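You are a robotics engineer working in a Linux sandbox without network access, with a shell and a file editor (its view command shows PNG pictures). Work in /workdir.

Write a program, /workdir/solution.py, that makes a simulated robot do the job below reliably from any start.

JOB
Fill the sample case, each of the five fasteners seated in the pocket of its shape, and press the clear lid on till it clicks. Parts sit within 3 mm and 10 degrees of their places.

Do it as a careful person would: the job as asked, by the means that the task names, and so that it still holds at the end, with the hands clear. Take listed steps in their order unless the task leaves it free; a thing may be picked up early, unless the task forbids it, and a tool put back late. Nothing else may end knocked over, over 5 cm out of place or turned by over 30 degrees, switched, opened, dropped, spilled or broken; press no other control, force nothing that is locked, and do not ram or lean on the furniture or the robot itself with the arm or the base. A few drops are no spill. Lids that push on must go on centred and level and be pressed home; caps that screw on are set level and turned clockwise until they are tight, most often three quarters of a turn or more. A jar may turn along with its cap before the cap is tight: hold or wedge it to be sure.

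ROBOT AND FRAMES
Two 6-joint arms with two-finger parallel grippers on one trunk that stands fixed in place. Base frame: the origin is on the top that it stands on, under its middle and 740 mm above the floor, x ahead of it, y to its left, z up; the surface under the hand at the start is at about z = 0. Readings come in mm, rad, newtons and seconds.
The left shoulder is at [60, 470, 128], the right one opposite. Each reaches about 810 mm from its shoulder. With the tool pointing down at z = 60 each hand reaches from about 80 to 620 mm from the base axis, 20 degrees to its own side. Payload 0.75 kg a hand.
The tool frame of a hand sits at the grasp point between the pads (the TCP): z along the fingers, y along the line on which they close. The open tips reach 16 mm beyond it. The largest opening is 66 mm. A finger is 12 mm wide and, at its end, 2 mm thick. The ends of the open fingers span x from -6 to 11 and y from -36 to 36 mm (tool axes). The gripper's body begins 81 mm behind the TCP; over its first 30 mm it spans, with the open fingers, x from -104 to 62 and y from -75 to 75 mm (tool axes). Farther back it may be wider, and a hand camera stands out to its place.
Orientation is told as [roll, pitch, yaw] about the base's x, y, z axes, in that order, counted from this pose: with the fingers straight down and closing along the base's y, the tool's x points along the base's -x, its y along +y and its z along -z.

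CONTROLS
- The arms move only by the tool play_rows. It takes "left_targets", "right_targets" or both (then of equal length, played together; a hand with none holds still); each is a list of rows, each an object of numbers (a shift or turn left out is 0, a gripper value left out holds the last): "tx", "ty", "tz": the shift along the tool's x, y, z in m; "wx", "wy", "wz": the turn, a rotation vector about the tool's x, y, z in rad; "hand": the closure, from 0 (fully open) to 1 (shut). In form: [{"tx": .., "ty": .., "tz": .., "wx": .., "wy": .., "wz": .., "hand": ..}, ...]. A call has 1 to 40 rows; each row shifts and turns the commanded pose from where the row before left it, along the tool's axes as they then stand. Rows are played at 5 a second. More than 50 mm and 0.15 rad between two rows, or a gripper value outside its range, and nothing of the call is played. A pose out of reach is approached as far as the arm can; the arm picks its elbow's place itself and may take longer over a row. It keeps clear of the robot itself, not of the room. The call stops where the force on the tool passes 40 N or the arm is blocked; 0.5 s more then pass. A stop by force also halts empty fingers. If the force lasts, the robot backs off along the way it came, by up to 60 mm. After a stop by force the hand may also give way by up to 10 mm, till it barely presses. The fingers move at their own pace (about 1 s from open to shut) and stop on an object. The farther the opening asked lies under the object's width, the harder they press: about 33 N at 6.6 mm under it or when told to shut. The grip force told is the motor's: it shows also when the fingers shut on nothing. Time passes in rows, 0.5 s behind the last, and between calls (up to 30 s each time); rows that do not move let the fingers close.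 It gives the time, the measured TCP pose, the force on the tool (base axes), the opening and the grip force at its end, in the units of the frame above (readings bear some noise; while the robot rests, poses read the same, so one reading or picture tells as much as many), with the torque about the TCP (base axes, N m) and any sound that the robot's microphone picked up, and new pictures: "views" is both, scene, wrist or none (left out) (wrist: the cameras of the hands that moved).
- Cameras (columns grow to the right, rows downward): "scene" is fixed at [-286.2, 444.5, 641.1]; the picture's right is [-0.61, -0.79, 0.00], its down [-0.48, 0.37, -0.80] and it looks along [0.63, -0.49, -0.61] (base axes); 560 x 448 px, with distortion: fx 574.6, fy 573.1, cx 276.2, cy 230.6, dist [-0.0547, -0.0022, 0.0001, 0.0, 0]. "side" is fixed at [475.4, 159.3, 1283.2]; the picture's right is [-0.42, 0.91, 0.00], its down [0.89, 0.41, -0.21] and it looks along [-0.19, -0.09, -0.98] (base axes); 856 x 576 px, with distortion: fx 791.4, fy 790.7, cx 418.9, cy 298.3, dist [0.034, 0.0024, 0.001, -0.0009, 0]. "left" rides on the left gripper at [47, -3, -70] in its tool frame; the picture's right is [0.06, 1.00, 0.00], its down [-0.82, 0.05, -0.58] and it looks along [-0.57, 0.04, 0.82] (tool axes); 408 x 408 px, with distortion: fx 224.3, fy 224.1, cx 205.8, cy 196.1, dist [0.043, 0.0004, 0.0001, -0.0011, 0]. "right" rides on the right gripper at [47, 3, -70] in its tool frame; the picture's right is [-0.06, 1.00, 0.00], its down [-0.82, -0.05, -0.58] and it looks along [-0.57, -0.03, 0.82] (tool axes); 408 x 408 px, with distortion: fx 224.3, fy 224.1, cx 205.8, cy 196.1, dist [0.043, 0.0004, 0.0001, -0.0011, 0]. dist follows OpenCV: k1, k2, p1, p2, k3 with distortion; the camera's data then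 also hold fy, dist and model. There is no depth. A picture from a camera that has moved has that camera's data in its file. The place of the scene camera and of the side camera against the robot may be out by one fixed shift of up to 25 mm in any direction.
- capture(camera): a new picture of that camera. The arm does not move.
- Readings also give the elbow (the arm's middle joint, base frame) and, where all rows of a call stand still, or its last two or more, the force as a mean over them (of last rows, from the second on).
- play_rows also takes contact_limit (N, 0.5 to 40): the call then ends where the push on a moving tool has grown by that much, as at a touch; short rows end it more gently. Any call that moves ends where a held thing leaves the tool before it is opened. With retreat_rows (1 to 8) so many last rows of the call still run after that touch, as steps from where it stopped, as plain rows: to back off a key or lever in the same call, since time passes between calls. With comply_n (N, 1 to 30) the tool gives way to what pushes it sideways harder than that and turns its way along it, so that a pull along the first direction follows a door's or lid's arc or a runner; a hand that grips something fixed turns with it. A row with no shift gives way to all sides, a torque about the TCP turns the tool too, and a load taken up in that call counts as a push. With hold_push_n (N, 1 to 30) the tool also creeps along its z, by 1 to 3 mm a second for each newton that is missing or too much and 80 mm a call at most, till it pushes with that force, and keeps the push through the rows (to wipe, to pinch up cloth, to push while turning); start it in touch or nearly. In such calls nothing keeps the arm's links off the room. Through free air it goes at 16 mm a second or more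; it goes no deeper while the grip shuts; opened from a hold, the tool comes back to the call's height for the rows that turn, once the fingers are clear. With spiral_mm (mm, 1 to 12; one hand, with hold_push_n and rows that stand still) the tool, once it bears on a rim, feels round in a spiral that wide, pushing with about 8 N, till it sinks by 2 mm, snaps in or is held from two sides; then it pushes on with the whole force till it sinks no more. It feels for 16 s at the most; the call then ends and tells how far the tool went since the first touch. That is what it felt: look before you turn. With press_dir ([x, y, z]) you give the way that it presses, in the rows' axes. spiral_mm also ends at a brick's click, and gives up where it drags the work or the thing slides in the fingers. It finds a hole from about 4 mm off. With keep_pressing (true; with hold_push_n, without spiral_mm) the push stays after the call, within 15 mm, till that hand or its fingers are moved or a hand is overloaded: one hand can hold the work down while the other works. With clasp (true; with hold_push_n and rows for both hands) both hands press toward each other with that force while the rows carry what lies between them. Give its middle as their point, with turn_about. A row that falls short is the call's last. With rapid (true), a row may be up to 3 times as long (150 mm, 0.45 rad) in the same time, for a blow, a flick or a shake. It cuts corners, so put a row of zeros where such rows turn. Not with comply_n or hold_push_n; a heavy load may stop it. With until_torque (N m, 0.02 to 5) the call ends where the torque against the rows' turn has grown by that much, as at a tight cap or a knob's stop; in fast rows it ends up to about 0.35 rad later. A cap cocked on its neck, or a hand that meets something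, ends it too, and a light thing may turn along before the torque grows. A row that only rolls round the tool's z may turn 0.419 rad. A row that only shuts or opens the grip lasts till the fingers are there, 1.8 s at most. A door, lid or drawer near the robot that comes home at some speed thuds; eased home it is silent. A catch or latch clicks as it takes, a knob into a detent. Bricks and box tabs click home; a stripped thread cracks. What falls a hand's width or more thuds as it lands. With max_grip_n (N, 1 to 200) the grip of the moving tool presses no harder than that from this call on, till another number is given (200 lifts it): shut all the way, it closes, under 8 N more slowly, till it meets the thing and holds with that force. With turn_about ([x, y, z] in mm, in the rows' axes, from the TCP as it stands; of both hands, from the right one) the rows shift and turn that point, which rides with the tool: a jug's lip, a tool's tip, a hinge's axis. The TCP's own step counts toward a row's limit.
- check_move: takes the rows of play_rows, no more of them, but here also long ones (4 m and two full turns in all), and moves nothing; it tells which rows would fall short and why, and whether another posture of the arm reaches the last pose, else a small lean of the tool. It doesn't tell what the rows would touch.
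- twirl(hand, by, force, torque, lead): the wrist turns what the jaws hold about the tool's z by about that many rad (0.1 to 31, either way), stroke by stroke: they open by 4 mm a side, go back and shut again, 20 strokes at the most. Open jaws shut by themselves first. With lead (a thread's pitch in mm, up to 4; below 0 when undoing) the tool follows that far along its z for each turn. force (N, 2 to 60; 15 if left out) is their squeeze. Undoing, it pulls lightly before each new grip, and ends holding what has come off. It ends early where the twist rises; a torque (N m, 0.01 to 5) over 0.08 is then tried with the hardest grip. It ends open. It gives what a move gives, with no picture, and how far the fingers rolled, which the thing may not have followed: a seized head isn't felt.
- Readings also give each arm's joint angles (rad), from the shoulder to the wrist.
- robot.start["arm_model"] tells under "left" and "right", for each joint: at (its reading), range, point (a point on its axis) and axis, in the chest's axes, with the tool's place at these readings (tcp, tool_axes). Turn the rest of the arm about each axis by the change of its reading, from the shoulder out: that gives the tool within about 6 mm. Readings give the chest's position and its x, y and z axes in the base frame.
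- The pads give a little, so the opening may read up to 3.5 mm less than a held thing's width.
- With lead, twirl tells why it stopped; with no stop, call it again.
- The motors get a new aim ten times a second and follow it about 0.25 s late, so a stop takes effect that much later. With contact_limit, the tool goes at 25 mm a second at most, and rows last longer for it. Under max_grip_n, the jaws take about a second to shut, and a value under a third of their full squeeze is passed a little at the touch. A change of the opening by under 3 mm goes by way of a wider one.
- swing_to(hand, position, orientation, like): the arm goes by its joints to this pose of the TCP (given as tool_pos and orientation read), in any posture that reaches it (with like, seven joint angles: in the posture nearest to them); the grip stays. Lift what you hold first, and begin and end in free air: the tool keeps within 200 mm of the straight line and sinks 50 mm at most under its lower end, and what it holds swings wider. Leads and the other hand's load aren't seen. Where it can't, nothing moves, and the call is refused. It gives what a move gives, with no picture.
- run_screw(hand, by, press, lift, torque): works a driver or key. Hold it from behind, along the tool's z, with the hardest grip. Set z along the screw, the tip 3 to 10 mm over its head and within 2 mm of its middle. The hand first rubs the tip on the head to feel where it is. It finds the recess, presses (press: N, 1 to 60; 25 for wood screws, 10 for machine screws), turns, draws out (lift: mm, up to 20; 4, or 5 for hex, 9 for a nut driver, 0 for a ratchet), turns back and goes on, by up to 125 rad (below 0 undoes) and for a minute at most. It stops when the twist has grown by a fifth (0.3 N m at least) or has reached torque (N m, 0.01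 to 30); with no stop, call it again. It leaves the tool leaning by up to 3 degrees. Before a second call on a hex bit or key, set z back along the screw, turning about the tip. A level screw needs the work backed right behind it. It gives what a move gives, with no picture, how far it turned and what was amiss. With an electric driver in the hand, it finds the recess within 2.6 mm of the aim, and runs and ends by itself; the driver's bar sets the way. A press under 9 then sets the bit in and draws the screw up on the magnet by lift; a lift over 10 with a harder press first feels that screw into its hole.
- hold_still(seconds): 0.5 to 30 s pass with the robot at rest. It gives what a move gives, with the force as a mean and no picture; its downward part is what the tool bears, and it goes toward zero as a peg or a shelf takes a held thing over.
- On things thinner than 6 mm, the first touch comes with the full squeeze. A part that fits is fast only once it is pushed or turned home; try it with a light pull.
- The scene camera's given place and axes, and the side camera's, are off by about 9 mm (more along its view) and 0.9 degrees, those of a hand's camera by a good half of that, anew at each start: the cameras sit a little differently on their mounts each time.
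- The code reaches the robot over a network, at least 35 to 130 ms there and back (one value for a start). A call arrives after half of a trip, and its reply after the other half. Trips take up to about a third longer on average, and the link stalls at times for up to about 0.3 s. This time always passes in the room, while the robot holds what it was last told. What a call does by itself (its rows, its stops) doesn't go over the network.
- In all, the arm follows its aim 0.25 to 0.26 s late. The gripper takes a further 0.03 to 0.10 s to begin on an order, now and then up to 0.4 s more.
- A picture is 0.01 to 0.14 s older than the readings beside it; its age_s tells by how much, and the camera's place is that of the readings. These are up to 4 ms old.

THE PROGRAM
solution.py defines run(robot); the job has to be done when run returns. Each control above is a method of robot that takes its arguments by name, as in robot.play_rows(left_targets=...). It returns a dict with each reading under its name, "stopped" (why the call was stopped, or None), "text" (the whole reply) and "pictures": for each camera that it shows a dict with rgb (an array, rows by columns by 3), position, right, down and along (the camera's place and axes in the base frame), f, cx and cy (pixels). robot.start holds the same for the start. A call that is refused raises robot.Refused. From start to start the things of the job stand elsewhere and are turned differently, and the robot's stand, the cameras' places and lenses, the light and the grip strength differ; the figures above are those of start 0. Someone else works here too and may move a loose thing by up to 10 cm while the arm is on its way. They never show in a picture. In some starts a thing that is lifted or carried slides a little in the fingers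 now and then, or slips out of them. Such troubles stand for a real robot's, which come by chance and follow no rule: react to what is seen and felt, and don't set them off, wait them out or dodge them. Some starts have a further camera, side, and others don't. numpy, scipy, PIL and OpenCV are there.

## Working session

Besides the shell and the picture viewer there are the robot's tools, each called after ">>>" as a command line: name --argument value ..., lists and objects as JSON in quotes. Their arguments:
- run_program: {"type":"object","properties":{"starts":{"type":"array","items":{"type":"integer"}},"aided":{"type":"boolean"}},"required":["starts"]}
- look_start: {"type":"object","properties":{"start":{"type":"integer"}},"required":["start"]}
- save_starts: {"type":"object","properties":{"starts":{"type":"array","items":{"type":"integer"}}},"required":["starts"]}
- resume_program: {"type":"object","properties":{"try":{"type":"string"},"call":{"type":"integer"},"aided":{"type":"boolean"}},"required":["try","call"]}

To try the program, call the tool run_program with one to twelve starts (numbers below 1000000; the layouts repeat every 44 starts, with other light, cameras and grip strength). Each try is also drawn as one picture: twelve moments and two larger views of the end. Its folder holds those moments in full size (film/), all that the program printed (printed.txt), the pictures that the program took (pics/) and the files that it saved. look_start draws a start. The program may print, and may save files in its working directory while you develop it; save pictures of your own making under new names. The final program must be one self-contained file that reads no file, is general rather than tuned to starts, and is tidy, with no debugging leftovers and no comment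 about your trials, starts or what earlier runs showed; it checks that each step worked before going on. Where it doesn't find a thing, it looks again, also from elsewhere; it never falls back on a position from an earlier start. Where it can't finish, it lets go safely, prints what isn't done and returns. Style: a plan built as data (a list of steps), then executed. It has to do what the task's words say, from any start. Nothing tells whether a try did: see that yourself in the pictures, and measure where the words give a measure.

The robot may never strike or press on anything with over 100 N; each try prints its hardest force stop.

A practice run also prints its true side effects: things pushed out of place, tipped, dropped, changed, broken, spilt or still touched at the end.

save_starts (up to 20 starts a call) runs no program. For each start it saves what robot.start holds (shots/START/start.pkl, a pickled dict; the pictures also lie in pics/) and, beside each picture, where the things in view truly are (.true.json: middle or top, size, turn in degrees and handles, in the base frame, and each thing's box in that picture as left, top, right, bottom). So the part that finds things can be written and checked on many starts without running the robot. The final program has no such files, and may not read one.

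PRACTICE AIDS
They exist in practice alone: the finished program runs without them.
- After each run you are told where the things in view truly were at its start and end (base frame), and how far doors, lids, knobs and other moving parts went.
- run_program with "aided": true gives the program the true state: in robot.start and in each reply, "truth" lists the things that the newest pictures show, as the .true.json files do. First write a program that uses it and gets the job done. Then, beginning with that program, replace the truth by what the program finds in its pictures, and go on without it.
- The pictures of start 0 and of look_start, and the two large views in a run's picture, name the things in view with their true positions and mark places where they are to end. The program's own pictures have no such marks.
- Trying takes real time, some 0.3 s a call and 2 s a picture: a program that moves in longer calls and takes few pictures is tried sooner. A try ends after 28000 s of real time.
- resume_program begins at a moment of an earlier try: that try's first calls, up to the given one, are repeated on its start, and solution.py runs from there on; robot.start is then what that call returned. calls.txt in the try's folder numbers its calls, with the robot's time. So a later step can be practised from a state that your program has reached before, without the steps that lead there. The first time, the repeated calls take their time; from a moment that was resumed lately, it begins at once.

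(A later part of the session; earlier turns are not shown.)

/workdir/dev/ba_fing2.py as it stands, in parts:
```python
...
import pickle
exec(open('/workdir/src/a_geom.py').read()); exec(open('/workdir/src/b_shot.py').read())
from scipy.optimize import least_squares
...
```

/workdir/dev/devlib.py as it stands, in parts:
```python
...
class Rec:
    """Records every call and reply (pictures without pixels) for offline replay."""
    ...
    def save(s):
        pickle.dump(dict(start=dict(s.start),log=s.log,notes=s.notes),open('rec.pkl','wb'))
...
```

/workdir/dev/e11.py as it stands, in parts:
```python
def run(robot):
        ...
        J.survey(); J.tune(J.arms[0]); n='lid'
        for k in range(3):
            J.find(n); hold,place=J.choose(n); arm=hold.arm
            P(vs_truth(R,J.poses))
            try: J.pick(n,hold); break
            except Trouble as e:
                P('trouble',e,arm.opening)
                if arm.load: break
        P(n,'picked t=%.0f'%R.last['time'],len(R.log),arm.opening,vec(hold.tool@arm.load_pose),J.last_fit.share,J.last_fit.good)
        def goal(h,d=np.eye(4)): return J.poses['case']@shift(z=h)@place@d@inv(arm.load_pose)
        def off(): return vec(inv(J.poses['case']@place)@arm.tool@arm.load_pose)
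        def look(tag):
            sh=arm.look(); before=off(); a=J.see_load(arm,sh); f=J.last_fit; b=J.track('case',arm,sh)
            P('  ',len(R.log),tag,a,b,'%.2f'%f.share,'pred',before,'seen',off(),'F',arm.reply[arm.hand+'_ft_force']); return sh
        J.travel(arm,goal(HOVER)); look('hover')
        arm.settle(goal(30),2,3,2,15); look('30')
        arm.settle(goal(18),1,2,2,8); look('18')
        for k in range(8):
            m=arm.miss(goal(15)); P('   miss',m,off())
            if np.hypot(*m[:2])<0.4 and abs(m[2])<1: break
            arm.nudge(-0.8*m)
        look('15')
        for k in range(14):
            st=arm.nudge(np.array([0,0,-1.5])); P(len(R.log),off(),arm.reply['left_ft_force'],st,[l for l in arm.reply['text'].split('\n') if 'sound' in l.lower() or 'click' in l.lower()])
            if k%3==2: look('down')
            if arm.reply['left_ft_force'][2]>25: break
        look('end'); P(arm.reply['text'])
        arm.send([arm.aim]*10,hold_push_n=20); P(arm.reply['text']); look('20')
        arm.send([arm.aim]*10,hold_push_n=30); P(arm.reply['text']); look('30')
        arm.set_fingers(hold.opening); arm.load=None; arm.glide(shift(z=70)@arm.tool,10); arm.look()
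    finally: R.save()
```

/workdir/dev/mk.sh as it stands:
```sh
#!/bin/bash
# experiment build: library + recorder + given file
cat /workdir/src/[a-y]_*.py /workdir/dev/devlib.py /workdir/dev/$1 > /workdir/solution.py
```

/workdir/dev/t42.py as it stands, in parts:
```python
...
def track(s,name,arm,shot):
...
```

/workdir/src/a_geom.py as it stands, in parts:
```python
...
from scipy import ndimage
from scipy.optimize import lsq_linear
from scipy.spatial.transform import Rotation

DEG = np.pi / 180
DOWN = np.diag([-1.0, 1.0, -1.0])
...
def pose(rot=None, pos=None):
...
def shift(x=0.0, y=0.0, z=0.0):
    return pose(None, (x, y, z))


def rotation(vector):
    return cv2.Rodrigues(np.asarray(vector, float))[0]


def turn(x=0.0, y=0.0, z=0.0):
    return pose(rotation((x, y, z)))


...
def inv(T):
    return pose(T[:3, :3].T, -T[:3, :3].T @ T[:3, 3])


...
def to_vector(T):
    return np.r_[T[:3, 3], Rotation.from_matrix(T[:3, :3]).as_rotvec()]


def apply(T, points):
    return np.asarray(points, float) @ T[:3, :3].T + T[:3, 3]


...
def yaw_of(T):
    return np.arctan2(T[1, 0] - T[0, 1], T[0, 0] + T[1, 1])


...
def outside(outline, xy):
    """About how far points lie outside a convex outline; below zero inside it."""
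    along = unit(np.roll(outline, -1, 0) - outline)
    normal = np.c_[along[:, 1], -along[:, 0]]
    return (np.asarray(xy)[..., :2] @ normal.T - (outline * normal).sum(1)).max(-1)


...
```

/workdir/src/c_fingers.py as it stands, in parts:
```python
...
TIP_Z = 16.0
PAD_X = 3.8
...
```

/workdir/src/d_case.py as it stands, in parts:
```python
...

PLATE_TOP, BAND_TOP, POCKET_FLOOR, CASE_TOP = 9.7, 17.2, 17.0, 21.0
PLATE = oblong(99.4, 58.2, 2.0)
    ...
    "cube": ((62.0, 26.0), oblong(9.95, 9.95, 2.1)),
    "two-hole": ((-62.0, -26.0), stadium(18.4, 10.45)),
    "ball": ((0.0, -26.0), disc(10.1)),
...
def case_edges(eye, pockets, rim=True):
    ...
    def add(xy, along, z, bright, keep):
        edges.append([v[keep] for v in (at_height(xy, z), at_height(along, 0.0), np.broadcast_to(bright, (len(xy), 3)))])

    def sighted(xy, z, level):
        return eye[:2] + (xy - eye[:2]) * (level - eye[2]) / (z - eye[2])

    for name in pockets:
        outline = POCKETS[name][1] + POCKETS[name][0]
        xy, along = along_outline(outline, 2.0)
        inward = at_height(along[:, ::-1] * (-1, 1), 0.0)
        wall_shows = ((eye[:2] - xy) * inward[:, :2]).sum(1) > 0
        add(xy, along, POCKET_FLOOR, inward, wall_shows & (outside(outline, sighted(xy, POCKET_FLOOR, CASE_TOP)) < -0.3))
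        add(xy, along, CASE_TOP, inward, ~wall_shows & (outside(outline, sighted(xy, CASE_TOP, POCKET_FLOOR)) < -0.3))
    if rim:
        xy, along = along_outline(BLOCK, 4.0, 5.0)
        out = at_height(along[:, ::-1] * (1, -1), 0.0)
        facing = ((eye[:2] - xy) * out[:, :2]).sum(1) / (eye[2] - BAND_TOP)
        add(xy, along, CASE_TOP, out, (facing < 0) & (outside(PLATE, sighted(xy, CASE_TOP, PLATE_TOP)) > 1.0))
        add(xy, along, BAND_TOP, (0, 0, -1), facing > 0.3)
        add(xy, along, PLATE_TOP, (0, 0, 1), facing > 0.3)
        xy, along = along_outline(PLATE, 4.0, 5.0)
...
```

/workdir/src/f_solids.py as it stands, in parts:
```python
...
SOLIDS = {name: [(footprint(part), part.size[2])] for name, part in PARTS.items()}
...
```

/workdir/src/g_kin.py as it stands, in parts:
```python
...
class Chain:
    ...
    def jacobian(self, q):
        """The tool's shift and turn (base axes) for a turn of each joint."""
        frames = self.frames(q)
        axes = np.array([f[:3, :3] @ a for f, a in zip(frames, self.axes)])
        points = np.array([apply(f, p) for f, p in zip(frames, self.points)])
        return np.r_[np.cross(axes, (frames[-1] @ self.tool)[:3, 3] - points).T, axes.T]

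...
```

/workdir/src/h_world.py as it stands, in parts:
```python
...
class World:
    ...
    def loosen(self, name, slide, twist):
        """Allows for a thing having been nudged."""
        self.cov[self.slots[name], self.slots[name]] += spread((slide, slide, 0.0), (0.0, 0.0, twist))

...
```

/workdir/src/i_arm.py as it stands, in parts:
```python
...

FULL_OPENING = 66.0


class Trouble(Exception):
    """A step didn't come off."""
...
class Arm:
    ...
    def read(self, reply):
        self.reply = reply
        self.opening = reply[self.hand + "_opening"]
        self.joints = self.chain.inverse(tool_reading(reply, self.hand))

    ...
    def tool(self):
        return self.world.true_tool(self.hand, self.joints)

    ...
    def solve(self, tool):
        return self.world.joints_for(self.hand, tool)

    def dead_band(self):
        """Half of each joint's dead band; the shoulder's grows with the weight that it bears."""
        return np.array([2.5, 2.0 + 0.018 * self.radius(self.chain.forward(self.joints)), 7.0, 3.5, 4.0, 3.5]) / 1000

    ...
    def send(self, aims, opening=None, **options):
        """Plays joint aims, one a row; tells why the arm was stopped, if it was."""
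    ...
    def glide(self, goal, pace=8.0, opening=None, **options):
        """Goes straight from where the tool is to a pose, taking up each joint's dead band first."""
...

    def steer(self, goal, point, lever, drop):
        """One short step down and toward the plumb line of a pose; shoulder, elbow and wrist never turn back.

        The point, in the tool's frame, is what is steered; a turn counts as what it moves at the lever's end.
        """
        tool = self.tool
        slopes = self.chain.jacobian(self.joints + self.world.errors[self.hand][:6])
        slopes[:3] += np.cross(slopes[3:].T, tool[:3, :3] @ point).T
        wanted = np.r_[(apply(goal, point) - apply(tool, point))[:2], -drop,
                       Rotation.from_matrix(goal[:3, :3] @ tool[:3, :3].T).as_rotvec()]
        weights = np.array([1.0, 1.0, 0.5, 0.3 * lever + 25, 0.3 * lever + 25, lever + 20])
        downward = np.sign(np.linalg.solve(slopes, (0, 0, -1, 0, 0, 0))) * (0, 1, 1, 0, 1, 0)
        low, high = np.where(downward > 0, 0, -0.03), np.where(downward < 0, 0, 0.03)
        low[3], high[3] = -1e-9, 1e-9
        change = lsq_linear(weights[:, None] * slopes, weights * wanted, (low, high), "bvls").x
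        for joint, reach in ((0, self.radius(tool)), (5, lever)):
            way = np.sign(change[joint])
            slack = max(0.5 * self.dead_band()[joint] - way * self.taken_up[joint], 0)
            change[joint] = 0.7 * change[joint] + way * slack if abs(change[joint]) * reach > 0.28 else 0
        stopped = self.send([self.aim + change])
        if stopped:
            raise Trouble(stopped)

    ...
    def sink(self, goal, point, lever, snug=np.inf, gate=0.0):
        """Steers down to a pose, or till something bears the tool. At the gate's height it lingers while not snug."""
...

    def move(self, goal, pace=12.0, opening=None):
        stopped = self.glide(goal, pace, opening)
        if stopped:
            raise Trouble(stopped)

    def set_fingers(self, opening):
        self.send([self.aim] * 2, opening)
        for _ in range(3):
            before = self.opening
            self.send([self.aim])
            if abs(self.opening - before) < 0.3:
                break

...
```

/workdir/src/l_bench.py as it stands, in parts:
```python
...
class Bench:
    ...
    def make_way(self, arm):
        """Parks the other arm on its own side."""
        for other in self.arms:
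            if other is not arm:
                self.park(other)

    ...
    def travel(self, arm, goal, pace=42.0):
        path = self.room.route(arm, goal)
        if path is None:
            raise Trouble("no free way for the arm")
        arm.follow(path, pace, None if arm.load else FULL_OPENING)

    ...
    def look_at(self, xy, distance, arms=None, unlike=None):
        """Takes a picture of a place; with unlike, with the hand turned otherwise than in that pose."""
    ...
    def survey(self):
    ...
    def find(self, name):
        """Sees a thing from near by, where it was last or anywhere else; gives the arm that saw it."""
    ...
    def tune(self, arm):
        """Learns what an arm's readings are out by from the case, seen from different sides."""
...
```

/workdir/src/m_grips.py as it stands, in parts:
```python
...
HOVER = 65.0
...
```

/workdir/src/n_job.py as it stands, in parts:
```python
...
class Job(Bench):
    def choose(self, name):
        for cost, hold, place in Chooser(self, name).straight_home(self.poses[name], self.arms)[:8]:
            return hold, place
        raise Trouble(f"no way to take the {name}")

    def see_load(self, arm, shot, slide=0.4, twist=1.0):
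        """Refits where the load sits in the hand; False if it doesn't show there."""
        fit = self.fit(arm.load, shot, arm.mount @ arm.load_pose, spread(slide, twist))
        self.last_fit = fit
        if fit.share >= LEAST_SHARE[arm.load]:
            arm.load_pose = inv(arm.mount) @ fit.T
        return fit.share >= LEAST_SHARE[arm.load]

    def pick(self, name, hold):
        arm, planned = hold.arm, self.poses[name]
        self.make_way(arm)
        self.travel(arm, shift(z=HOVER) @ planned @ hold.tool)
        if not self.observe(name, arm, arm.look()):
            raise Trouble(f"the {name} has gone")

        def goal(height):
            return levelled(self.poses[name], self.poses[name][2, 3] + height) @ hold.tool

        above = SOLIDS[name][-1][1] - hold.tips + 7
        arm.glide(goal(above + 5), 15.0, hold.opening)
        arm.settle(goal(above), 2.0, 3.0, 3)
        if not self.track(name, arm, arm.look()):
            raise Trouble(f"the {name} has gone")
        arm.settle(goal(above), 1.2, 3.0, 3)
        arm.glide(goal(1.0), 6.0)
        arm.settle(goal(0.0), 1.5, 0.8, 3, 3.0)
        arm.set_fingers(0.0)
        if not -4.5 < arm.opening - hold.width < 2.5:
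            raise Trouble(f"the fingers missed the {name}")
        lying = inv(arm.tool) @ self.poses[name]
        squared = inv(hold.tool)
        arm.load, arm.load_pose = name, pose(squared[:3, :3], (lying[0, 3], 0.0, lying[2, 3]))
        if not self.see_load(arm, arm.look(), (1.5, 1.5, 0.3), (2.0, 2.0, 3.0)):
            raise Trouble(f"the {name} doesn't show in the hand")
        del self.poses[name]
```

```bash
cd /workdir && python3 - <<'E'
p='src/d_case.py'; s=open(p).read()
s=s.replace("PLATE_TOP, BAND_TOP, POCKET_FLOOR, CASE_TOP = 9.7, 17.2, 17.0, 21.0","PLATE_TOP, POCKET_FLOOR, BAND_TOP, CASE_TOP = 9.7, 15.2, 17.1, 21.0")
s=s.replace("add(xy, along, POCKET_FLOOR, inward, wall_shows & (outside(outline, sighted(xy, POCKET_FLOOR, CASE_TOP)) < -0.3))","add(xy, along, BAND_TOP, inward, wall_shows & (outside(outline, sighted(xy, BAND_TOP, CASE_TOP)) < -0.3))")
s=s.replace("sighted(xy, CASE_TOP, POCKET_FLOOR)","sighted(xy, CASE_TOP, BAND_TOP)")
open(p,'w').write(s)
p='src/n_job.py'; s=open(p).read()
a=s.index("        above = SOLIDS"); b=s.index("        arm.set_fingers(0.0)")
s=s[:a]+'''        tips = np.array([PAD_X, 0.0, TIP_Z])
        above = SOLIDS[name][-1][1] - hold.tips + 9
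        arm.move(goal(above), 15.0, hold.opening)
        if not self.track(name, arm, arm.look()):
            raise Trouble(f"the {name} has gone")
        arm.sink(goal(0.0), tips, 20.0)
'''+s[b:]
open(p,'w').write(s)
E
cat > dev/e13.py <<'E'
def run(robot):
    R=Rec(robot); J=Job(R); rng=np.random.default_rng(1); out=open('exp.txt','w')
    def P(*a): print(*a,file=out,flush=True)
    np.set_printoptions(precision=2,suppress=True,linewidth=170)
    def vec(T): v=to_vector(T); return np.r_[v[:3],v[3:]/DEG]
    def extra(r): return [l for l in r['text'].split('\n') if not l.startswith(('left','right','chest','time'))]
    try:
        J.survey(); J.tune(J.arms[0])
        for n in ('cube','buckle','two-hole','wheel','ball','lid'):
            for k in range(3):
                J.find(n); hold,place=J.choose(n); arm=hold.arm
                try: J.pick(n,hold); break
                except Trouble as e:
                    P(n,'trouble',e,arm.opening); arm.set_fingers(66); arm.load=None; arm.glide(shift(z=60)@arm.tool)
            P(n,'picked t=%.0f'%R.last['time'],len(R.log),arm.opening,vec(hold.tool@arm.load_pose),J.last_fit.share,J.last_fit.good)
            entry=CASE_TOP-place[2,3]
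            def goal(h,d=np.eye(4)): return J.poses['case']@shift(z=h)@place@d@inv(arm.load_pose)
            def off(): return vec(inv(J.poses['case']@place)@arm.tool@arm.load_pose)
            def look(tag):
                sh=arm.look(); before=off(); a=J.see_load(arm,sh); f=J.last_fit; b=J.track('case',arm,sh)
                P('  ',len(R.log),tag,a,b,'%.2f'%f.share,'pred',before,'seen',off(),'F',arm.reply[arm.hand+'_ft_force']); return sh
            J.travel(arm,goal(HOVER)); look('hover')
            for k,rad in enumerate((1.2,2.0,0.0) if n!='lid' else (2.0,)):
                arm.move(goal(entry+16)); look('16')
                a=rng.uniform(0,6.28); d=shift(rad*np.cos(a),rad*np.sin(a))
                arm.sink(goal(entry+2,d),arm.load_pose[:3,3],20.); look('near')
                t=R.last['time']; st=arm.send([arm.aim]*3,hold_push_n=8,spiral_mm=4); P(' spiral',st,extra(arm.reply),'%.1f s'%(R.last['time']-t),off())
                J.world.loosen('case',1.0,0.5); look('down'); arm.aim=arm.joints
                if k<2 and n!='lid': arm.move(shift(z=40)@arm.tool); P('  up d',1000*(arm.aim-arm.joints))
            if n=='lid':
                for f in (15,22,30):
                    st=arm.send([arm.aim]*12,hold_push_n=f); P(' push',f,st,extra(arm.reply),off(),arm.reply['left_ft_force']); look('push')
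            arm.set_fingers(hold.opening); arm.load=None; arm.glide(shift(z=40)@arm.tool,10); arm.look()
            if n!='lid': J.seated[n]=place
            J.poses[n]=J.poses['case']@place
        J.look_at(J.poses['case'][:2,3],270)
    finally: R.save()
E
bash dev/mk.sh e13.py
```

```text
(no output)
```

>>> run_program --starts '[3]' --aided true

```text
start 3: the program ran to its end; ended at 678 s after 382 calls; force stops 0; side effects: none; picture: runs/020_start3/film.png
truly, at the start (base frame, mm): sample case middle [190.0, 141.0, 11.0], turned -157.0 degrees; two-hole stopper middle [196.0, -28.0, 7.0], turned -25.0 degrees; ball stopper middle [249.0, -8.0, 11.0], turned -33.0 degrees; wheel stopper middle [258.0, 335.0, 7.0], turned -113.0 degrees; strap buckle middle [391.0, -51.0, 7.0], turned -26.0 degrees; cube stopper middle [182.0, 334.0, 11.0], turned -140.0 degrees; case lid middle [424.0, 315.0, 25.0], turned 87.0 degrees; leaflet middle [554.0, -480.0, 133.0], turned -90.0 degrees; dispenser foot middle [275.0, -480.0, 49.0], turned -90.0 degrees; spool middle [255.0, -650.0, 29.0], turned -90.0 degrees; scrap tray middle [285.0, -280.0, 13.0], turned -90.0 degrees; empty spool middle [365.0, -720.0, 29.0], turned -90.0 degrees; stock carton middle [595.0, 420.0, 60.0], turned -88.0 degrees; stock carton middle [605.0, 150.0, 50.0], turned -93.0 degrees
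truly, at the end (base frame, mm): sample case middle [196.0, 161.0, 11.0], turned -160.0 degrees; two-hole stopper middle [241.0, 190.0, 28.0], turned 24.0 degrees; ball stopper middle [172.0, 172.0, 32.0], turned 168.0 degrees; wheel stopper middle [132.0, 144.0, 28.0], turned -159.0 degrees; strap buckle middle [263.0, 158.0, 22.0], turned 21.0 degrees; cube stopper middle [158.0, 100.0, 32.0], turned -156.0 degrees; case lid middle [197.0, 137.0, 44.0], turned -154.0 degrees; dispenser foot middle [275.0, -480.0, 49.0], turned -90.0 degrees; leaflet middle [554.0, -480.0, 133.0], turned -90.0 degrees; spool middle [255.0, -650.0, 29.0], turned -90.0 degrees; scrap tray middle [285.0, -280.0, 13.0], turned -90.0 degrees; empty spool middle [365.0, -720.0, 29.0], turned -90.0 degrees; stock carton middle [605.0, 150.0, 50.0], turned -93.0 degrees
```

```bash
cd /workdir && r=$(ls runs | tail -1); echo $r; cat runs/$r/exp.txt
```

```text
020_start3
cube trouble the cube has gone 36.1
cube picked t=48 40 17.9 [ 0.58  0.04  1.31 -0.14 -0.98 -0.14] 1.0 62
   42 hover True True 1.00 pred [ 3.49  1.95 63.56  0.25 -0.75 -0.02] seen [ 4.06  2.69 64.07  0.39 -0.33  0.05] F [-1.4, 5.8, -1.4]
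   44 16 True True 1.00 pred [ 1.31 -0.3  20.65  0.12 -0.27 -0.15] seen [ 1.29 -0.59 20.95  0.18 -0.16 -0.26] F [1.4, -0.1, 2.5]
   50 near True True 1.00 pred [-1.55  0.1   7.61 -0.45 -0.04 -0.32] seen [-1.8   0.01  7.85 -0.5   0.07 -0.19] F [0.5, -0.4, 1.5]
 spiral None ['the left tool went since the first touch: [0.7, 4.9, -1.6]'] 17.5 s [ 0.33  2.73  3.08 -0.91  1.04 -1.65]
   52 down True True 1.00 pred [ 0.43  2.7   3.08 -0.91  1.04 -1.65] seen [ 0.67  0.18  3.16 -1.01  1.09 -1.05] F [-11.1, 5.4, 12.1]
  up d [ 51.44 -37.22  -4.5   11.89   1.78  20.66]
   55 16 True True 1.00 pred [-0.07  0.65 22.87 -0.31  0.07  0.24] seen [-0.75  0.67 22.86 -0.26  0.06  0.02] F [0.2, -1.8, 3.1]
   61 near True True 1.00 pred [ 2.27 -0.81  8.08 -0.25  0.21  0.7 ] seen [ 1.87 -0.85  8.1  -0.23  0.2   0.68] F [-0.3, -0.6, 2.5]
 spiral None ['the left tool went since the first touch: [-3.8, 11.3, 0.0]'] 15.1 s [ 2.72 10.24  3.59 -2.12  0.31  0.71]
   63 down True False 1.00 pred [ 2.53 10.32  3.49 -2.12  0.31  0.71] seen [ 2.47 10.26  3.56 -2.11  0.38  0.8 ] F [4.8, -12.5, 9.3]
  up d [-10.69 -24.45 -33.34  -1.13  -7.3   -5.5 ]
   66 16 True False 1.00 pred [-0.43 -0.32 22.47 -0.63 -0.04 -0.36] seen [-0.37 -0.16 22.45 -0.57 -0.09 -0.69] F [-2.0, 6.4, 0.7]
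   74 near True False 1.00 pred [ 0.56  1.29  6.17  0.33 -0.26  0.09] seen [ 0.57  1.27  6.15  0.34 -0.31  0.1 ] F [-1.1, 2.9, 1.0]
 spiral None ['the left tool went since the first touch: [3.5, 0.4, 0.0]'] 17.5 s [ 3.78 -0.57  4.82  0.25  0.04  0.21]
   76 down True False 1.00 pred [ 3.88 -0.78  4.91  0.37  0.09  0.21] seen [ 3.95 -0.8   4.85  0.33 -0.02  0.23] F [-3.8, 6.3, 9.1]
buckle picked t=164 98 30.8 [-0.84  0.08  2.17  0.51  0.58  0.38] 0.9512195121951219 156
   100 hover True False 1.00 pred [-6.43  1.11 57.7  -0.77  0.41 -0.37] seen [-6.24  1.01 57.74 -0.81  0.22 -0.5 ] F [3.0, -7.9, -0.6]
   102 16 True False 1.00 pred [-0.56  0.81 23.86  0.08 -0.19  0.52] seen [-0.6   0.81 24.01 -0.24 -0.29  0.46] F [0.6, 0.0, 2.7]
   108 near True False 1.00 pred [ 1.68 -1.59  7.24 -0.59 -0.54 -0.36] seen [ 1.65 -1.62  7.35 -0.77 -0.37 -0.29] F [-0.7, 3.5, 2.5]
 spiral None ['the left tool went since the first touch: [5.3, 0.4, -0.2]'] 17.3 s [-3.29  0.53  6.95 -0.23 -0.69  1.19]
   110 down True False 1.00 pred [-3.3   0.77  7.05 -0.17 -0.69  1.17] seen [-3.27  0.75  7.23 -0.18 -0.68  1.49] F [-5.9, 7.6, 6.7]
  up d [ 12.33 -29.11  -1.68   4.98   5.25   2.88]
   113 16 True False 1.00 pred [-0.14  1.29 23.5   0.33 -0.1   0.07] seen [-0.13  1.32 23.48  0.3  -0.19  0.12] F [0.6, -0.3, 3.3]
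   120 near True False 1.00 pred [-0.91  1.2   7.14 -0.32 -0.25 -0.2 ] seen [-0.92  1.2   7.17 -0.29 -0.35 -0.21] F [-0.7, 0.6, 3.5]
 spiral None ['the left tool went since the first touch: [7.6, -0.6, -0.2]'] 17.3 s [-7.95  5.61  6.89 -0.13 -0.47 -1.03]
   122 down True False 1.00 pred [-8.03  5.69  6.78 -0.02 -0.48 -1.06] seen [-8.1   5.67  7.04  0.05  0.07 -0.95] F [-4.6, -0.7, 8.6]
  up d [ 14.36 -27.48 -15.42  11.38   6.87  -6.66]
   125 16 True False 1.00 pred [-0.66  0.83 23.44  0.35 -0.31  0.22] seen [-0.67  0.86 23.46  0.36 -0.06  0.26] F [-0.8, -0.9, 2.9]
   131 near True False 1.00 pred [ 0.07 -0.69  6.8  -0.54 -0.28 -0.44] seen [ 0.03 -0.68  6.87 -0.49 -0.08 -0.46] F [-1.0, 2.2, 2.4]
 spiral None ['the left tool went since the first touch: [6.8, 10.1, -2.1]'] 17.3 s [-10.28  -6.65   4.74   0.7   -0.13  -2.  ]
   133 down True False 0.99 pred [-10.28  -6.65   4.74   0.7   -0.13  -2.  ] seen [-9.68 -6.68  5.09  0.67 -2.55 -2.04] F [0.7, -10.5, 9.2]
two-hole picked t=265 152 18.8 [-1.08  0.13  0.11  0.34 -0.96  0.15] 0.8426966292134831 75
   154 hover True False 1.00 pred [-4.99 -8.75 58.66 -2.09 -0.13  0.58] seen [-5.23 -8.76 59.26 -2.15  0.01  0.65] F [3.1, -6.4, -0.6]
   156 16 True False 0.91 pred [ 0.37  0.43 23.4   0.19 -0.08  0.03] seen [ 0.46  0.47 23.76  0.44  0.   -0.28] F [0.6, -0.9, 3.0]
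   162 near True False 0.84 pred [ 0.34 -1.45  7.8  -0.43 -0.24 -0.37] seen [ 0.42 -1.43  7.83 -0.2  -0.27 -0.41] F [-1.9, 2.2, 3.8]
 spiral None ['the left tool went since the first touch: [3.6, 2.0, -0.3]'] 17.3 s [-3.47 -1.71  7.16  0.29 -0.41 -0.11]
   164 down True False 0.90 pred [-3.56 -1.63  7.15  0.4  -0.42 -0.07] seen [-3.41 -1.56  7.2   0.75 -0.47 -0.13] F [-0.3, -1.5, 7.1]
  up d [  1.98 -22.68 -10.87  12.03   3.41  -4.84]
   167 16 True False 0.94 pred [-0.2  -0.77 22.11  0.15 -0.16 -0.34] seen [-0.3  -0.78 22.25  0.16 -0.26 -0.3 ] F [0.2, 1.9, 1.1]
   174 near True False 0.97 pred [-1.52  0.43  7.98 -0.08 -0.52 -0.21] seen [-1.35  0.52  7.88  0.52 -0.9  -0.09] F [0.6, -0.3, 2.5]
 spiral None ['the left tool went since the first touch: [3.4, 1.1, -0.2]'] 17.3 s [-5.15  0.73  7.13  0.99 -0.91  1.14]
   176 down True False 1.00 pred [-5.24  0.89  7.15  0.99 -0.8   1.02] seen [-5.08  0.94  7.08  1.46 -1.25  1.02] F [-4.6, -0.1, 14.4]
  up d [ 12.7  -27.8  -16.07   5.66  12.88  23.2 ]
   179 16 True False 0.93 pred [-1.74  0.15 23.41  0.46  0.04  0.22] seen [-1.88  0.19 23.57  0.5  -0.25  0.14] F [-0.3, -0.4, 2.6]
   187 near True False 0.95 pred [ 0.23 -0.18  7.73 -0.02 -0.45 -0.47] seen [ 0.38 -0.17  7.62  0.21 -0.83 -0.52] F [0.5, -5.2, 5.8]
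 spiral None ['the left tool went since the first touch: [2.5, -0.2, -0.4]'] 17.1 s [-2.02  1.23  7.09  0.39 -0.83  0.36]
   189 down True False 1.00 pred [-1.98  1.31  7.09  0.39 -0.83  0.48] seen [-1.91  1.37  7.24  0.56 -1.24  0.47] F [-0.3, -2.9, 10.5]
wheel picked t=371 209 32.8 [0.13 0.42 0.75 0.12 0.43 0.34] 0.9285714285714286 104
   211 hover True False 1.00 pred [-2.16 -7.53 60.97 -0.71  0.15 -0.84] seen [-2.15 -7.7  61.42 -0.91 -0.29 -0.8 ] F [-0.9, 3.8, 0.1]
   213 16 True False 0.98 pred [-1.56  0.93 21.15 -0.02  0.11  0.07] seen [-1.53  0.8  21.29 -0.36 -0.32  0.17] F [0.3, -0.3, 4.2]
   219 near True False 0.93 pred [ 1.36 -0.65  7.63 -0.13 -0.27  0.1 ] seen [ 1.5  -0.65  7.66 -0.39 -0.19 -0.13] F [0.4, 1.0, 2.4]
 spiral None ['the left tool went since the first touch: [10.1, 2.1, -0.2]'] 12.9 s [-8.61  2.07  6.14 -0.33 -0.31 -0.54]
   221 down True False 0.96 pred [-8.52  2.29  6.14 -0.22 -0.32 -0.54] seen [-8.68  2.23  6.22 -0.15 -0.19 -0.65] F [-1.4, 1.9, 15.8]
  up d [ -0.32 -28.1  -18.51   4.53  15.14  -6.52]
   224 16 True False 0.98 pred [-0.6   1.55 23.19  0.39  0.06  0.34] seen [-0.57  1.46 23.31  0.16 -0.24  0.55] F [-0.4, -0.8, 2.9]
   231 near True False 0.94 pred [-0.3  -2.36  6.63 -0.26 -0.28  0.24] seen [-0.22 -2.3   6.55 -0.44  0.03  0.17] F [-0.6, -0.4, 1.8]
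 spiral None ['the left tool went since the first touch: [9.5, 2.3, -0.2]'] 13.1 s [-10.02  -1.05   6.05  -0.49   0.04   0.17]
   233 down True False 0.96 pred [-9.84 -0.6   6.04 -0.26  0.03  0.28] seen [-9.96 -0.65  6.11 -0.22  0.08  0.07] F [-0.3, 2.4, 15.5]
  up d [ -2.18 -24.84 -19.17   4.77  14.68  -5.21]
   236 16 True False 0.97 pred [-0.19  0.9  22.97  0.4  -0.   -0.14] seen [-0.14  0.83 23.04  0.15 -0.25  0.21] F [1.1, -1.2, 3.4]
   243 near True False 0.93 pred [-0.3   0.09  7.58 -0.02 -0.07  0.2 ] seen [-0.22  0.08  7.61 -0.17 -0.18  0.02] F [0.3, 0.3, 2.7]
 spiral None ['the left tool went since the first touch: [7.0, 2.8, -0.2]'] 17.4 s [-7.71  0.81  6.19 -0.4  -0.68 -2.06]
   245 down True False 0.96 pred [-8.7   1.33  6.18 -0.41 -0.68 -2.18] seen [-8.78  1.24  6.28 -0.27 -0.68 -2.49] F [-6.7, 5.0, 6.6]
ball picked t=476 267 17.1 [ 1.27 -0.7   3.18 -0.06 -0.2   0.06] 1.0 46
   269 hover True False 0.88 pred [-8.8   1.7  61.45 -0.22  0.31  1.97] seen [-8.76  1.65 61.35 -0.15  0.36  1.97] F [3.7, -6.1, -1.5]
   271 16 True False 1.00 pred [-0.19  2.17 22.86  0.61  0.23  0.04] seen [-0.21  2.16 22.91  0.63  0.2   0.04] F [0.7, -0.6, 2.9]
   278 near True False 0.96 pred [-0.33  1.47  6.78  0.24  0.25  0.13] seen [-0.29  1.49  6.87  0.23  0.27  0.13] F [0.8, 0.3, 3.3]
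 spiral None ['the left tool went since the first touch: [-7.6, 5.4, 0.0]'] 15.7 s [ 4.66 -5.84  6.02  1.18  0.35  0.57]
   280 down True False 0.96 pred [ 4.75 -5.94  6.03  1.02  0.31  0.49] seen [ 4.76 -5.94  6.14  1.02  0.31  0.49] F [1.0, -0.7, 8.9]
  up d [ -4.4  -25.1  -20.03  -2.79  -2.85   6.3 ]
   283 16 True False 0.94 pred [-0.74  2.17 23.64  0.23  0.04 -0.05] seen [-0.74  2.15 23.63  0.27  0.04 -0.05] F [-1.4, 4.2, 0.8]
   290 near True False 0.98 pred [ 0.08 -2.16  7.7   0.01  0.08 -0.01] seen [ 0.09 -2.15  7.77  0.02  0.09 -0.01] F [0.4, 0.7, 2.8]
 spiral None ['the left tool went since the first touch: [-9.2, 4.1, 0.0]'] 15.6 s [ 6.73 -8.31  6.19  1.61 -0.11  0.53]
   292 down True False 0.98 pred [ 6.8  -8.66  6.19  1.61 -0.12  0.53] seen [ 6.82 -8.64  6.27  1.59 -0.1   0.52] F [4.6, -8.5, 10.1]
  up d [  1.71 -20.7  -28.87   4.41  -4.91  10.78]
   295 16 True False 0.94 pred [-0.57  1.3  22.88  0.2  -0.04  0.33] seen [-0.59  1.27 22.85  0.25 -0.09  0.33] F [-3.7, 5.6, 1.0]
   302 near True False 1.00 pred [ 0.08 -0.64  7.11  0.09 -0.11  0.51] seen [ 0.09 -0.64  7.1   0.11 -0.12  0.51] F [-0.3, -0.2, 2.3]
 spiral None ['the left tool went since the first touch: [-8.8, 5.0, 0.0]'] 15.6 s [ 6.01 -7.48  6.12  1.83 -0.41  0.67]
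   304 down True False 0.96 pred [ 5.98 -7.61  6.13  1.76 -0.51  0.5 ] seen [ 6.   -7.59  6.16  1.74 -0.49  0.5 ] F [1.3, -7.5, 12.6]
lid picked t=620 351 13.4 [ 1.09  0.17  1.28  0.2   0.04 -0.4 ] 0.8858695652173914 163
   353 hover True False 0.75 pred [-4.96 -9.12 52.69 -2.78  0.29  0.02] seen [-5.04 -9.31 52.96 -2.98  0.25  0.14] F [2.1, -6.6, -2.1]
   355 16 True False 0.80 pred [ 1.94  0.25 28.43  0.24 -0.45  0.51] seen [ 1.96  0.37 28.42  0.35 -0.47  0.62] F [-0.1, 0.6, 2.5]
   366 near True False 0.69 pred [-3.63  0.89 11.31 -0.18 -0.27  0.82] seen [-4.    0.03 11.61 -1.49  0.24  1.33] F [0.7, -0.1, 11.3]
 spiral None ['the left tool went since the first touch: [-0.7, -0.5, -0.8]'] 16.9 s [-3.36 -1.11 10.96 -2.96  0.21  2.41]
   368 down True False 0.75 pred [-3.36 -0.66 10.95 -2.85  0.15  2.53] seen [-4.06 -0.43 11.24 -2.45  1.11  3.01] F [-5.6, 5.3, 9.5]
 push 15 None [] [-4.55  2.3  11.   -2.    0.98  3.01] [-5.9, 7.4, 14.9]
   370 push True True 0.76 pred [-4.61  2.43 11.   -2.    0.98  3.01] seen [-5.11  1.21 11.26 -2.22  1.23 -0.53] F [-5.6, 6.9, 15.1]
 push 22 None [] [-4.46  4.36 10.11 -1.49  1.01 -0.52] [-3.9, 4.9, 23.8]
   372 push True False 0.44 pred [-4.55  4.63 10.1  -1.49  1.01 -0.52] seen [-4.54  4.02  9.85 -2.72  1.26 -0.2 ] F [-4.1, 4.6, 22.2]
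 push 30 None [] [-4.02  6.56  9.23 -2.03  1.21 -0.02] [-5.6, 6.6, 34.9]
   374 push False False 0.40 pred [-3.99  7.16  9.22 -1.86  1.2   0.04] seen [-3.99  7.16  9.22 -1.86  1.2   0.04] F [-4.8, 6.1, 34.7]
```

```bash
cd /workdir && python3 - <<'E'
p='src/a_geom.py'; s=open(p).read()
s=s.replace("from scipy.optimize import lsq_linear\n","")
open(p,'w').write(s)
p='src/i_arm.py'; s=open(p).read()
a=s.index("    def steer(self"); b=s.index("    def move(self")
s=s[:a]+'''    def miss(self, goal, point):
        """How far a point of the hand is from where it would be at a pose, and the hand's turn about the vertical."""
        return np.r_[apply(self.tool, point) - apply(goal, point), yaw_of(self.tool @ inv(goal))]

    def slopes(self, point):
        """The shift of a point of the hand, and the hand's turn, for a turn of each joint."""
        slopes = self.chain.jacobian(self.joints + self.world.errors[self.hand][:6])
        slopes[:3] += np.cross(slopes[3:].T, self.tool[:3, :3] @ point).T
        return slopes

    def step(self, change, rows=1):
        stopped = self.send([self.aim + change * (row + 1) / rows for row in range(rows)])
        if stopped:
            raise Trouble(stopped)

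    def lower(self, goal, point):
        """Goes straight down in short steps to the height of a pose; False if something bears the hand before that."""
        for _ in range(16):
            height = self.miss(goal, point)[2]
            if height < 0.6 or self.force[2] > BORNE:
                break
            drop = np.clip(0.6 * height, 0.8, 6.0)
            self.step(np.linalg.solve(self.slopes(point), (0, 0, -drop, 0, 0, 0)), int(np.ceil(drop / 1.5)))
        return self.miss(goal, point)[2] < 0.6

    def trim(self, goal, point, beside, twist):
        """Brings a point of the hand that near the plumb line of a pose, by the wrist alone: its joints stick least."""
        for _ in range(20):
            miss, slopes = self.miss(goal, point)[[0, 1, 3]], self.slopes(point)[[0, 1, 5], 3:]
            change = -np.linalg.solve(slopes, miss)
            astray = np.r_[np.abs(change[:2]) * np.linalg.norm(slopes[:2, :2], axis=0) > beside, abs(miss[2]) > twist]
            if not astray.any():
                return True
            way, taken_up = np.sign(change), self.taken_up[3:]
            slack = np.maximum(0.4 * self.dead_band()[3:] - way * taken_up, 0)
            self.step(np.r_[0, 0, 0, np.where(astray, 0.65 * change + way * slack, 0)])
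        return False

'''+s[b:]
s=s.replace('''        self.opening = reply[self.hand + "_opening"]
''','''        self.opening, self.force = reply[self.hand + "_opening"], np.array(reply[self.hand + "_ft_force"])
''')
s=s.replace("FULL_OPENING = 66.0\n","FULL_OPENING = 66.0\nBORNE = 9.0\n")
open(p,'w').write(s)
E
cat > dev/e14.py <<'E'
def run(robot):
    R=Rec(robot); J=Job(R); arm=J.arms[0]; out=open('exp.txt','w'); rng=np.random.default_rng(0)
    np.set_printoptions(precision=2,suppress=True,linewidth=170,formatter={'float':lambda v:'%5.2f'%v})
    def P(*a): print(*a,file=out,flush=True)
    J.make_way(arm); pt=np.array([PAD_X,0,TIP_Z+5.])
    try:
      for r in (230,330,440,550):
        res=[]
        for k in range(8):
            az=(rng.uniform(-70,-40) if r>300 else rng.uniform(-35,-15))*DEG
            goal=shift(60+r*np.cos(az),470+r*np.sin(az),85)@turn(z=az+rng.uniform(-2,2))@pose(DOWN)
            def M(): m=arm.miss(goal,pt); return np.r_[rotation((0,0,-az))@m[:3],100*m[3]]
            try: J.travel(arm,shift(z=60)@goal)
            except Trouble: continue
            arm.move(shift(z=22)@goal); arm.move(shift(z=8)@goal,6); n=len(R.log)
            arm.lower(goal,pt); a=M(); f=arm.force[2]; n1=len(R.log)
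            ok=arm.trim(goal,pt,.35,.004); b=M(); n2=len(R.log); arm.step(np.zeros(6)); c=M()
            v=np.linalg.solve(arm.slopes(pt),(0,0,-4,0,0,0))
            v[4]+=np.sign(v[4])*max(.004-np.sign(v[4])*arm.taken_up[4],0)
            arm.step(v,4); d=M()
            P(r,n1-n,a,'F%.0f'%f,ok,n2-n1,b,'rest',(c-b)[:3],'down',d); res.append(d)
        P('rms',np.sqrt(np.mean(np.square(res),0)))
    finally: R.save()
E
bash dev/mk.sh e14.py
```

```text
(no output)
```

>>> run_program --starts '[39]' --aided true

```text
start 39: the program ran to its end; ended at 548 s after 512 calls; force stops 0; side effects: none; picture: runs/021_start39/film.png
truly, at the start (base frame, mm): sample case middle [280.0, 261.0, 11.0], turned -94.0 degrees; two-hole stopper middle [197.0, 31.0, 7.0], turned 29.0 degrees; ball stopper middle [414.0, 125.0, 11.0], turned -75.0 degrees; wheel stopper middle [162.0, 285.0, 7.0], turned 36.0 degrees; strap buckle middle [266.0, 56.0, 7.0], turned -7.0 degrees; cube stopper middle [143.0, 172.0, 11.0], turned 136.0 degrees; case lid middle [450.0, 270.0, 25.0], turned 74.0 degrees; spool middle [305.0, -550.0, 29.0], turned -90.0 degrees; dispenser foot middle [325.0, -380.0, 49.0], turned -90.0 degrees; empty spool middle [415.0, -620.0, 29.0], turned -90.0 degrees; leaflet middle [604.0, -380.0, 133.0], turned -90.0 degrees; scrap tray middle [335.0, -180.0, 13.0], turned -90.0 degrees; stock carton middle [655.0, 250.0, 50.0], turned -93.0 degrees; stock carton middle [645.0, 520.0, 60.0], turned -88.0 degrees
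truly, at the end (base frame, mm): sample case middle [280.0, 261.0, 11.0], turned -94.0 degrees; two-hole stopper middle [197.0, 31.0, 7.0], turned 29.0 degrees; ball stopper middle [414.0, 125.0, 11.0], turned -75.0 degrees; wheel stopper middle [162.0, 285.0, 7.0], turned 36.0 degrees; strap buckle middle [266.0, 56.0, 7.0], turned -7.0 degrees; cube stopper middle [143.0, 172.0, 11.0], turned 136.0 degrees; case lid middle [450.0, 270.0, 25.0], turned 74.0 degrees; scrap tray middle [335.0, -180.0, 13.0], turned -90.0 degrees; spool middle [305.0, -550.0, 29.0], turned -90.0 degrees; dispenser foot middle [325.0, -380.0, 49.0], turned -90.0 degrees; empty spool middle [415.0, -620.0, 29.0], turned -90.0 degrees; leaflet middle [604.0, -380.0, 133.0], turned -90.0 degrees
```

```bash
cd /workdir && r=$(ls runs | tail -1); echo $r; cat runs/$r/exp.txt
```

```text
021_start39
230 3 [ 0.01  0.47 -0.41  0.63] F4 True 6 [ 0.02  0.19 -2.82  0.23] rest [ 0.00  0.00  0.00] down [ 2.10 -0.08 -4.03  0.23]
230 3 [-0.27  2.33  0.12 -0.36] F3 True 7 [-0.35 -0.06 -2.31 -0.06] rest [ 0.08  0.06 -0.00] down [ 1.85  0.19 -2.70 -0.26]
230 3 [ 0.76  0.86 -0.30  0.79] F3 True 8 [-0.07 -0.28 -1.67  0.39] rest [ 0.81  0.36 -0.00] down [ 2.46  0.10 -4.07  0.39]
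230 3 [-0.62 -1.31 -0.80  0.10] F4 True 15 [-0.35 -0.28 -2.04  0.11] rest [-0.09 -0.04 -0.00] down [ 2.03 -0.47 -3.76  1.01]
230 3 [ 0.46  0.32 -0.20 -0.02] F4 True 3 [-0.12  0.29 -0.60 -0.02] rest [-0.22  0.01 -0.30] down [ 0.24  0.23 -3.68 -0.32]
230 2 [ 1.40  0.27  0.49  0.01] F4 True 5 [ 0.25  0.00 -1.82  0.11] rest [-0.00 -0.00  0.10] down [ 2.02  0.26 -3.71 -0.29]
230 3 [ 0.47  0.87  0.10 -0.08] F4 True 1 [ 0.27 -0.33 -0.22  0.02] rest [-0.11 -0.07 -0.01] down [ 0.42 -1.02 -2.53 -0.08]
230 3 [ 0.65 -1.30  0.60  0.05] F4 True 5 [-0.03 -0.24 -1.47  0.05] rest [-0.09 -0.03 -0.10] down [ 0.85 -0.13 -4.27  0.05]
rms [ 1.70  0.43  3.64  0.43]
330 2 [ 0.24  0.77  0.48 -0.72] F4 True 15 [-0.31  0.20 -2.61 -0.02] rest [-0.07 -0.07  0.00] down [ 2.63  0.03 -3.45 -0.02]
330 3 [-1.81  1.51 -0.11  0.20] F3 True 14 [-0.21 -0.32 -2.75 -0.11] rest [-0.05 -0.09  0.00] down [ 1.31 -0.24 -4.18 -0.12]
330 3 [-1.23  0.35  0.11  0.07] F4 True 4 [ 0.30  0.12 -1.09 -0.23] rest [-0.09  0.06 -0.10] down [ 1.12  0.04 -3.49 -0.23]
330 3 [ 0.45  0.43  0.11 -0.83] F3 True 2 [-0.14  0.07 -1.48  0.27] rest [-0.14 -0.01 -0.10] down [-0.45  0.00 -3.47  0.78]
330 3 [ 0.14  1.67 -0.10 -0.13] F3 True 9 [ 0.17  0.02 -3.42  0.17] rest [-0.16 -0.01 -0.10] down [ 1.34  0.06 -4.94  0.17]
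330 3 [ 1.36  1.52 -0.40 -0.58] F4 True 6 [ 0.10  0.28 -2.70 -0.08] rest [-0.14  0.01 -0.10] down [ 0.85  0.15 -4.49 -0.08]
330 3 [-1.04  1.77  0.29 -0.31] F2 True 6 [ 0.08  0.21 -2.39  0.39] rest [ 0.01 -0.14 -0.10] down [ 1.33 -0.53 -4.00  0.38]
330 3 [-0.16  1.34 -0.02 -0.35] F4 True 2 [-0.31  0.26 -1.41 -0.05] rest [ 0.00  0.00 -0.10] down [ 0.70  0.10 -4.53 -0.05]
rms [ 1.36  0.22  4.10  0.33]
440 3 [ 1.73  1.90  0.51 -0.50] F3 True 9 [ 0.30  0.10 -2.05 -0.00] rest [-0.00  0.00 -0.10] down [ 2.03 -0.48 -3.67 -0.20]
440 3 [-0.97  1.06 -0.09  0.76] F3 True 12 [ 0.01  0.19 -2.79  0.26] rest [-0.06 -0.08 -0.10] down [ 0.86  0.10 -4.00  0.36]
440 4 [ 0.41  0.74 -0.32 -0.47] F3 True 5 [-0.26  0.28 -3.22 -0.07] rest [ 0.14  0.03  0.00] down [ 2.12  0.47 -4.72 -0.07]
440 4 [ 1.37 -0.54 -0.21  0.14] F3 True 4 [ 0.06  0.26 -3.68 -0.06] rest [ 0.00  0.00  0.00] down [ 2.04  0.02 -4.90 -0.06]
440 4 [ 0.52 -1.73  0.38 -0.01] F4 True 13 [ 0.12 -0.04 -3.29  0.29] rest [-0.04 -1.18 -0.42] down [ 1.77 -1.26 -4.82 -0.61]
440 3 [-1.07  0.11  0.47  0.39] F2 True 13 [-0.00 -0.05 -3.23 -0.31] rest [ 0.00  0.00 -0.10] down [ 1.94 -0.34 -4.45 -0.31]
440 5 [ 1.28  1.31  0.22  0.55] F1 False 20 [ 0.38 -0.17 -3.96 -0.15] rest [ 0.00  0.00  0.00] down [ 2.29 -0.19 -5.96 -0.15]
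440 4 [-0.08 -0.35 -0.23  0.10] F4 True 0 [-0.08 -0.35 -0.23  0.10] rest [-0.09  0.05 -0.20] down [-0.08 -0.12 -2.73  0.10]
rms [ 1.79  0.53  4.50  0.29]
550 6 [-0.04 -0.97  0.10  0.61] F-0 True 5 [ 0.34 -0.04  2.28 -0.09] rest [ 0.56 -0.41  0.80] down [ 1.91 -0.66  2.39 -0.09]
550 4 [ 4.90  2.15 -0.03  0.42] F2 True 5 [-0.25  0.32 -1.31  0.01] rest [ 0.00  0.00 -0.10] down [-0.01  0.45 -4.41  0.01]
550 5 [-1.27 -0.36  0.30  0.25] F2 True 7 [ 0.13  0.07 -4.31  0.15] rest [ 0.07 -0.07 -0.10] down [ 1.15 -0.02 -5.60  0.15]
550 3 [ 0.73  1.20  0.30  0.76] F3 True 12 [-0.24 -0.01 -5.62  0.26] rest [ 0.09  0.09  0.10] down [ 0.34  0.09 -5.61  0.26]
550 2 [-0.72 -0.63 -0.12 -0.24] F2 True 10 [ 0.15 -0.23 -2.94  0.16] rest [-0.04  0.02  0.00] down [ 1.26 -0.19 -7.64  0.16]
550 4 [ 0.82 -0.20 -0.80 -0.52] F3 True 5 [ 0.29  0.21 -4.99  0.28] rest [ 0.00  0.00  0.00] down [ 1.39  0.11 -5.49  0.28]
550 4 [ 4.05  1.24 -0.02  0.29] F3 True 4 [-0.33  0.03 -5.81  0.28] rest [-0.18  0.13  0.00] down [ 0.16 -0.02 -6.42  0.28]
550 4 [ 1.35 -0.20  0.26 -0.42] F4 True 12 [ 0.21  0.18 -5.13  0.28] rest [-0.00 -0.00 -0.10] down [ 0.55 -0.10 -6.33  0.28]
rms [ 1.06  0.30  5.68  0.21]
```

```bash
cd /workdir && cat > dev/e15.py <<'E'
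def run(robot):
    R=Rec(robot); J=Job(R); arm=J.arms[0]; out=open('exp.txt','w'); rng=np.random.default_rng(0)
    np.set_printoptions(precision=2,suppress=True,linewidth=170,formatter={'float':lambda v:'%5.1f'%v})
    def P(*a): print(*a,file=out,flush=True)
    J.make_way(arm); pt=np.array([PAD_X,0,TIP_Z+5.])
    try:
      for r in (330,520):
        az=-50*DEG
        goal=shift(60+r*np.cos(az),470+r*np.sin(az),85)@turn(z=az+.5)@pose(DOWN)
        def M(): m=arm.miss(goal,pt); return np.r_[rotation((0,0,-az))@m[:3],100*m[3]]
        for mode,j,amp in (('still',0,0),('q5',5,.002),('q5',5,.015),('q4',4,.003),('q3',3,.003),('q0',0,.002),('q2',2,.004)):
            J.travel(arm,shift(z=60)@goal)
            arm.move(shift(z=22)@goal); arm.move(shift(z=8)@goal,6); arm.lower(goal,pt)
            P(r,mode,amp,M(),1000*(arm.aim-arm.joints))
            e=np.eye(6)[j]*amp
            for k in range(5):
                arm.send([arm.aim+e,arm.aim-e]*(1 if k<2 else 4)+[arm.aim]); P('           ',M(),1000*(arm.aim-arm.joints))
    finally: R.save()
E
bash dev/mk.sh e15.py
```

```text
(no output)
```

>>> run_program --starts '[39]' --aided true

```text
start 39: the program ran to its end; ended at 232 s after 159 calls; force stops 0; side effects: none; picture: runs/022_start39/film.png
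truly, at the start (base frame, mm): sample case middle [280.0, 261.0, 11.0], turned -94.0 degrees; two-hole stopper middle [197.0, 31.0, 7.0], turned 29.0 degrees; ball stopper middle [414.0, 125.0, 11.0], turned -75.0 degrees; wheel stopper middle [162.0, 285.0, 7.0], turned 36.0 degrees; strap buckle middle [266.0, 56.0, 7.0], turned -7.0 degrees; cube stopper middle [143.0, 172.0, 11.0], turned 136.0 degrees; case lid middle [450.0, 270.0, 25.0], turned 74.0 degrees; spool middle [305.0, -550.0, 29.0], turned -90.0 degrees; dispenser foot middle [325.0, -380.0, 49.0], turned -90.0 degrees; empty spool middle [415.0, -620.0, 29.0], turned -90.0 degrees; leaflet middle [604.0, -380.0, 133.0], turned -90.0 degrees; scrap tray middle [335.0, -180.0, 13.0], turned -90.0 degrees; stock carton middle [655.0, 250.0, 50.0], turned -93.0 degrees; stock carton middle [645.0, 520.0, 60.0], turned -88.0 degrees
truly, at the end (base frame, mm): sample case middle [280.0, 261.0, 11.0], turned -94.0 degrees; two-hole stopper middle [197.0, 31.0, 7.0], turned 29.0 degrees; ball stopper middle [414.0, 125.0, 11.0], turned -75.0 degrees; wheel stopper middle [162.0, 285.0, 7.0], turned 36.0 degrees; strap buckle middle [266.0, 56.0, 7.0], turned -7.0 degrees; cube stopper middle [143.0, 172.0, 11.0], turned 136.0 degrees; case lid middle [450.0, 270.0, 25.0], turned 74.0 degrees; spool middle [305.0, -550.0, 29.0], turned -90.0 degrees; dispenser foot middle [325.0, -380.0, 49.0], turned -90.0 degrees; empty spool middle [415.0, -620.0, 29.0], turned -90.0 degrees; leaflet middle [604.0, -380.0, 133.0], turned -90.0 degrees; scrap tray middle [335.0, -180.0, 13.0], turned -90.0 degrees; stock carton middle [655.0, 250.0, 50.0], turned -93.0 degrees
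```

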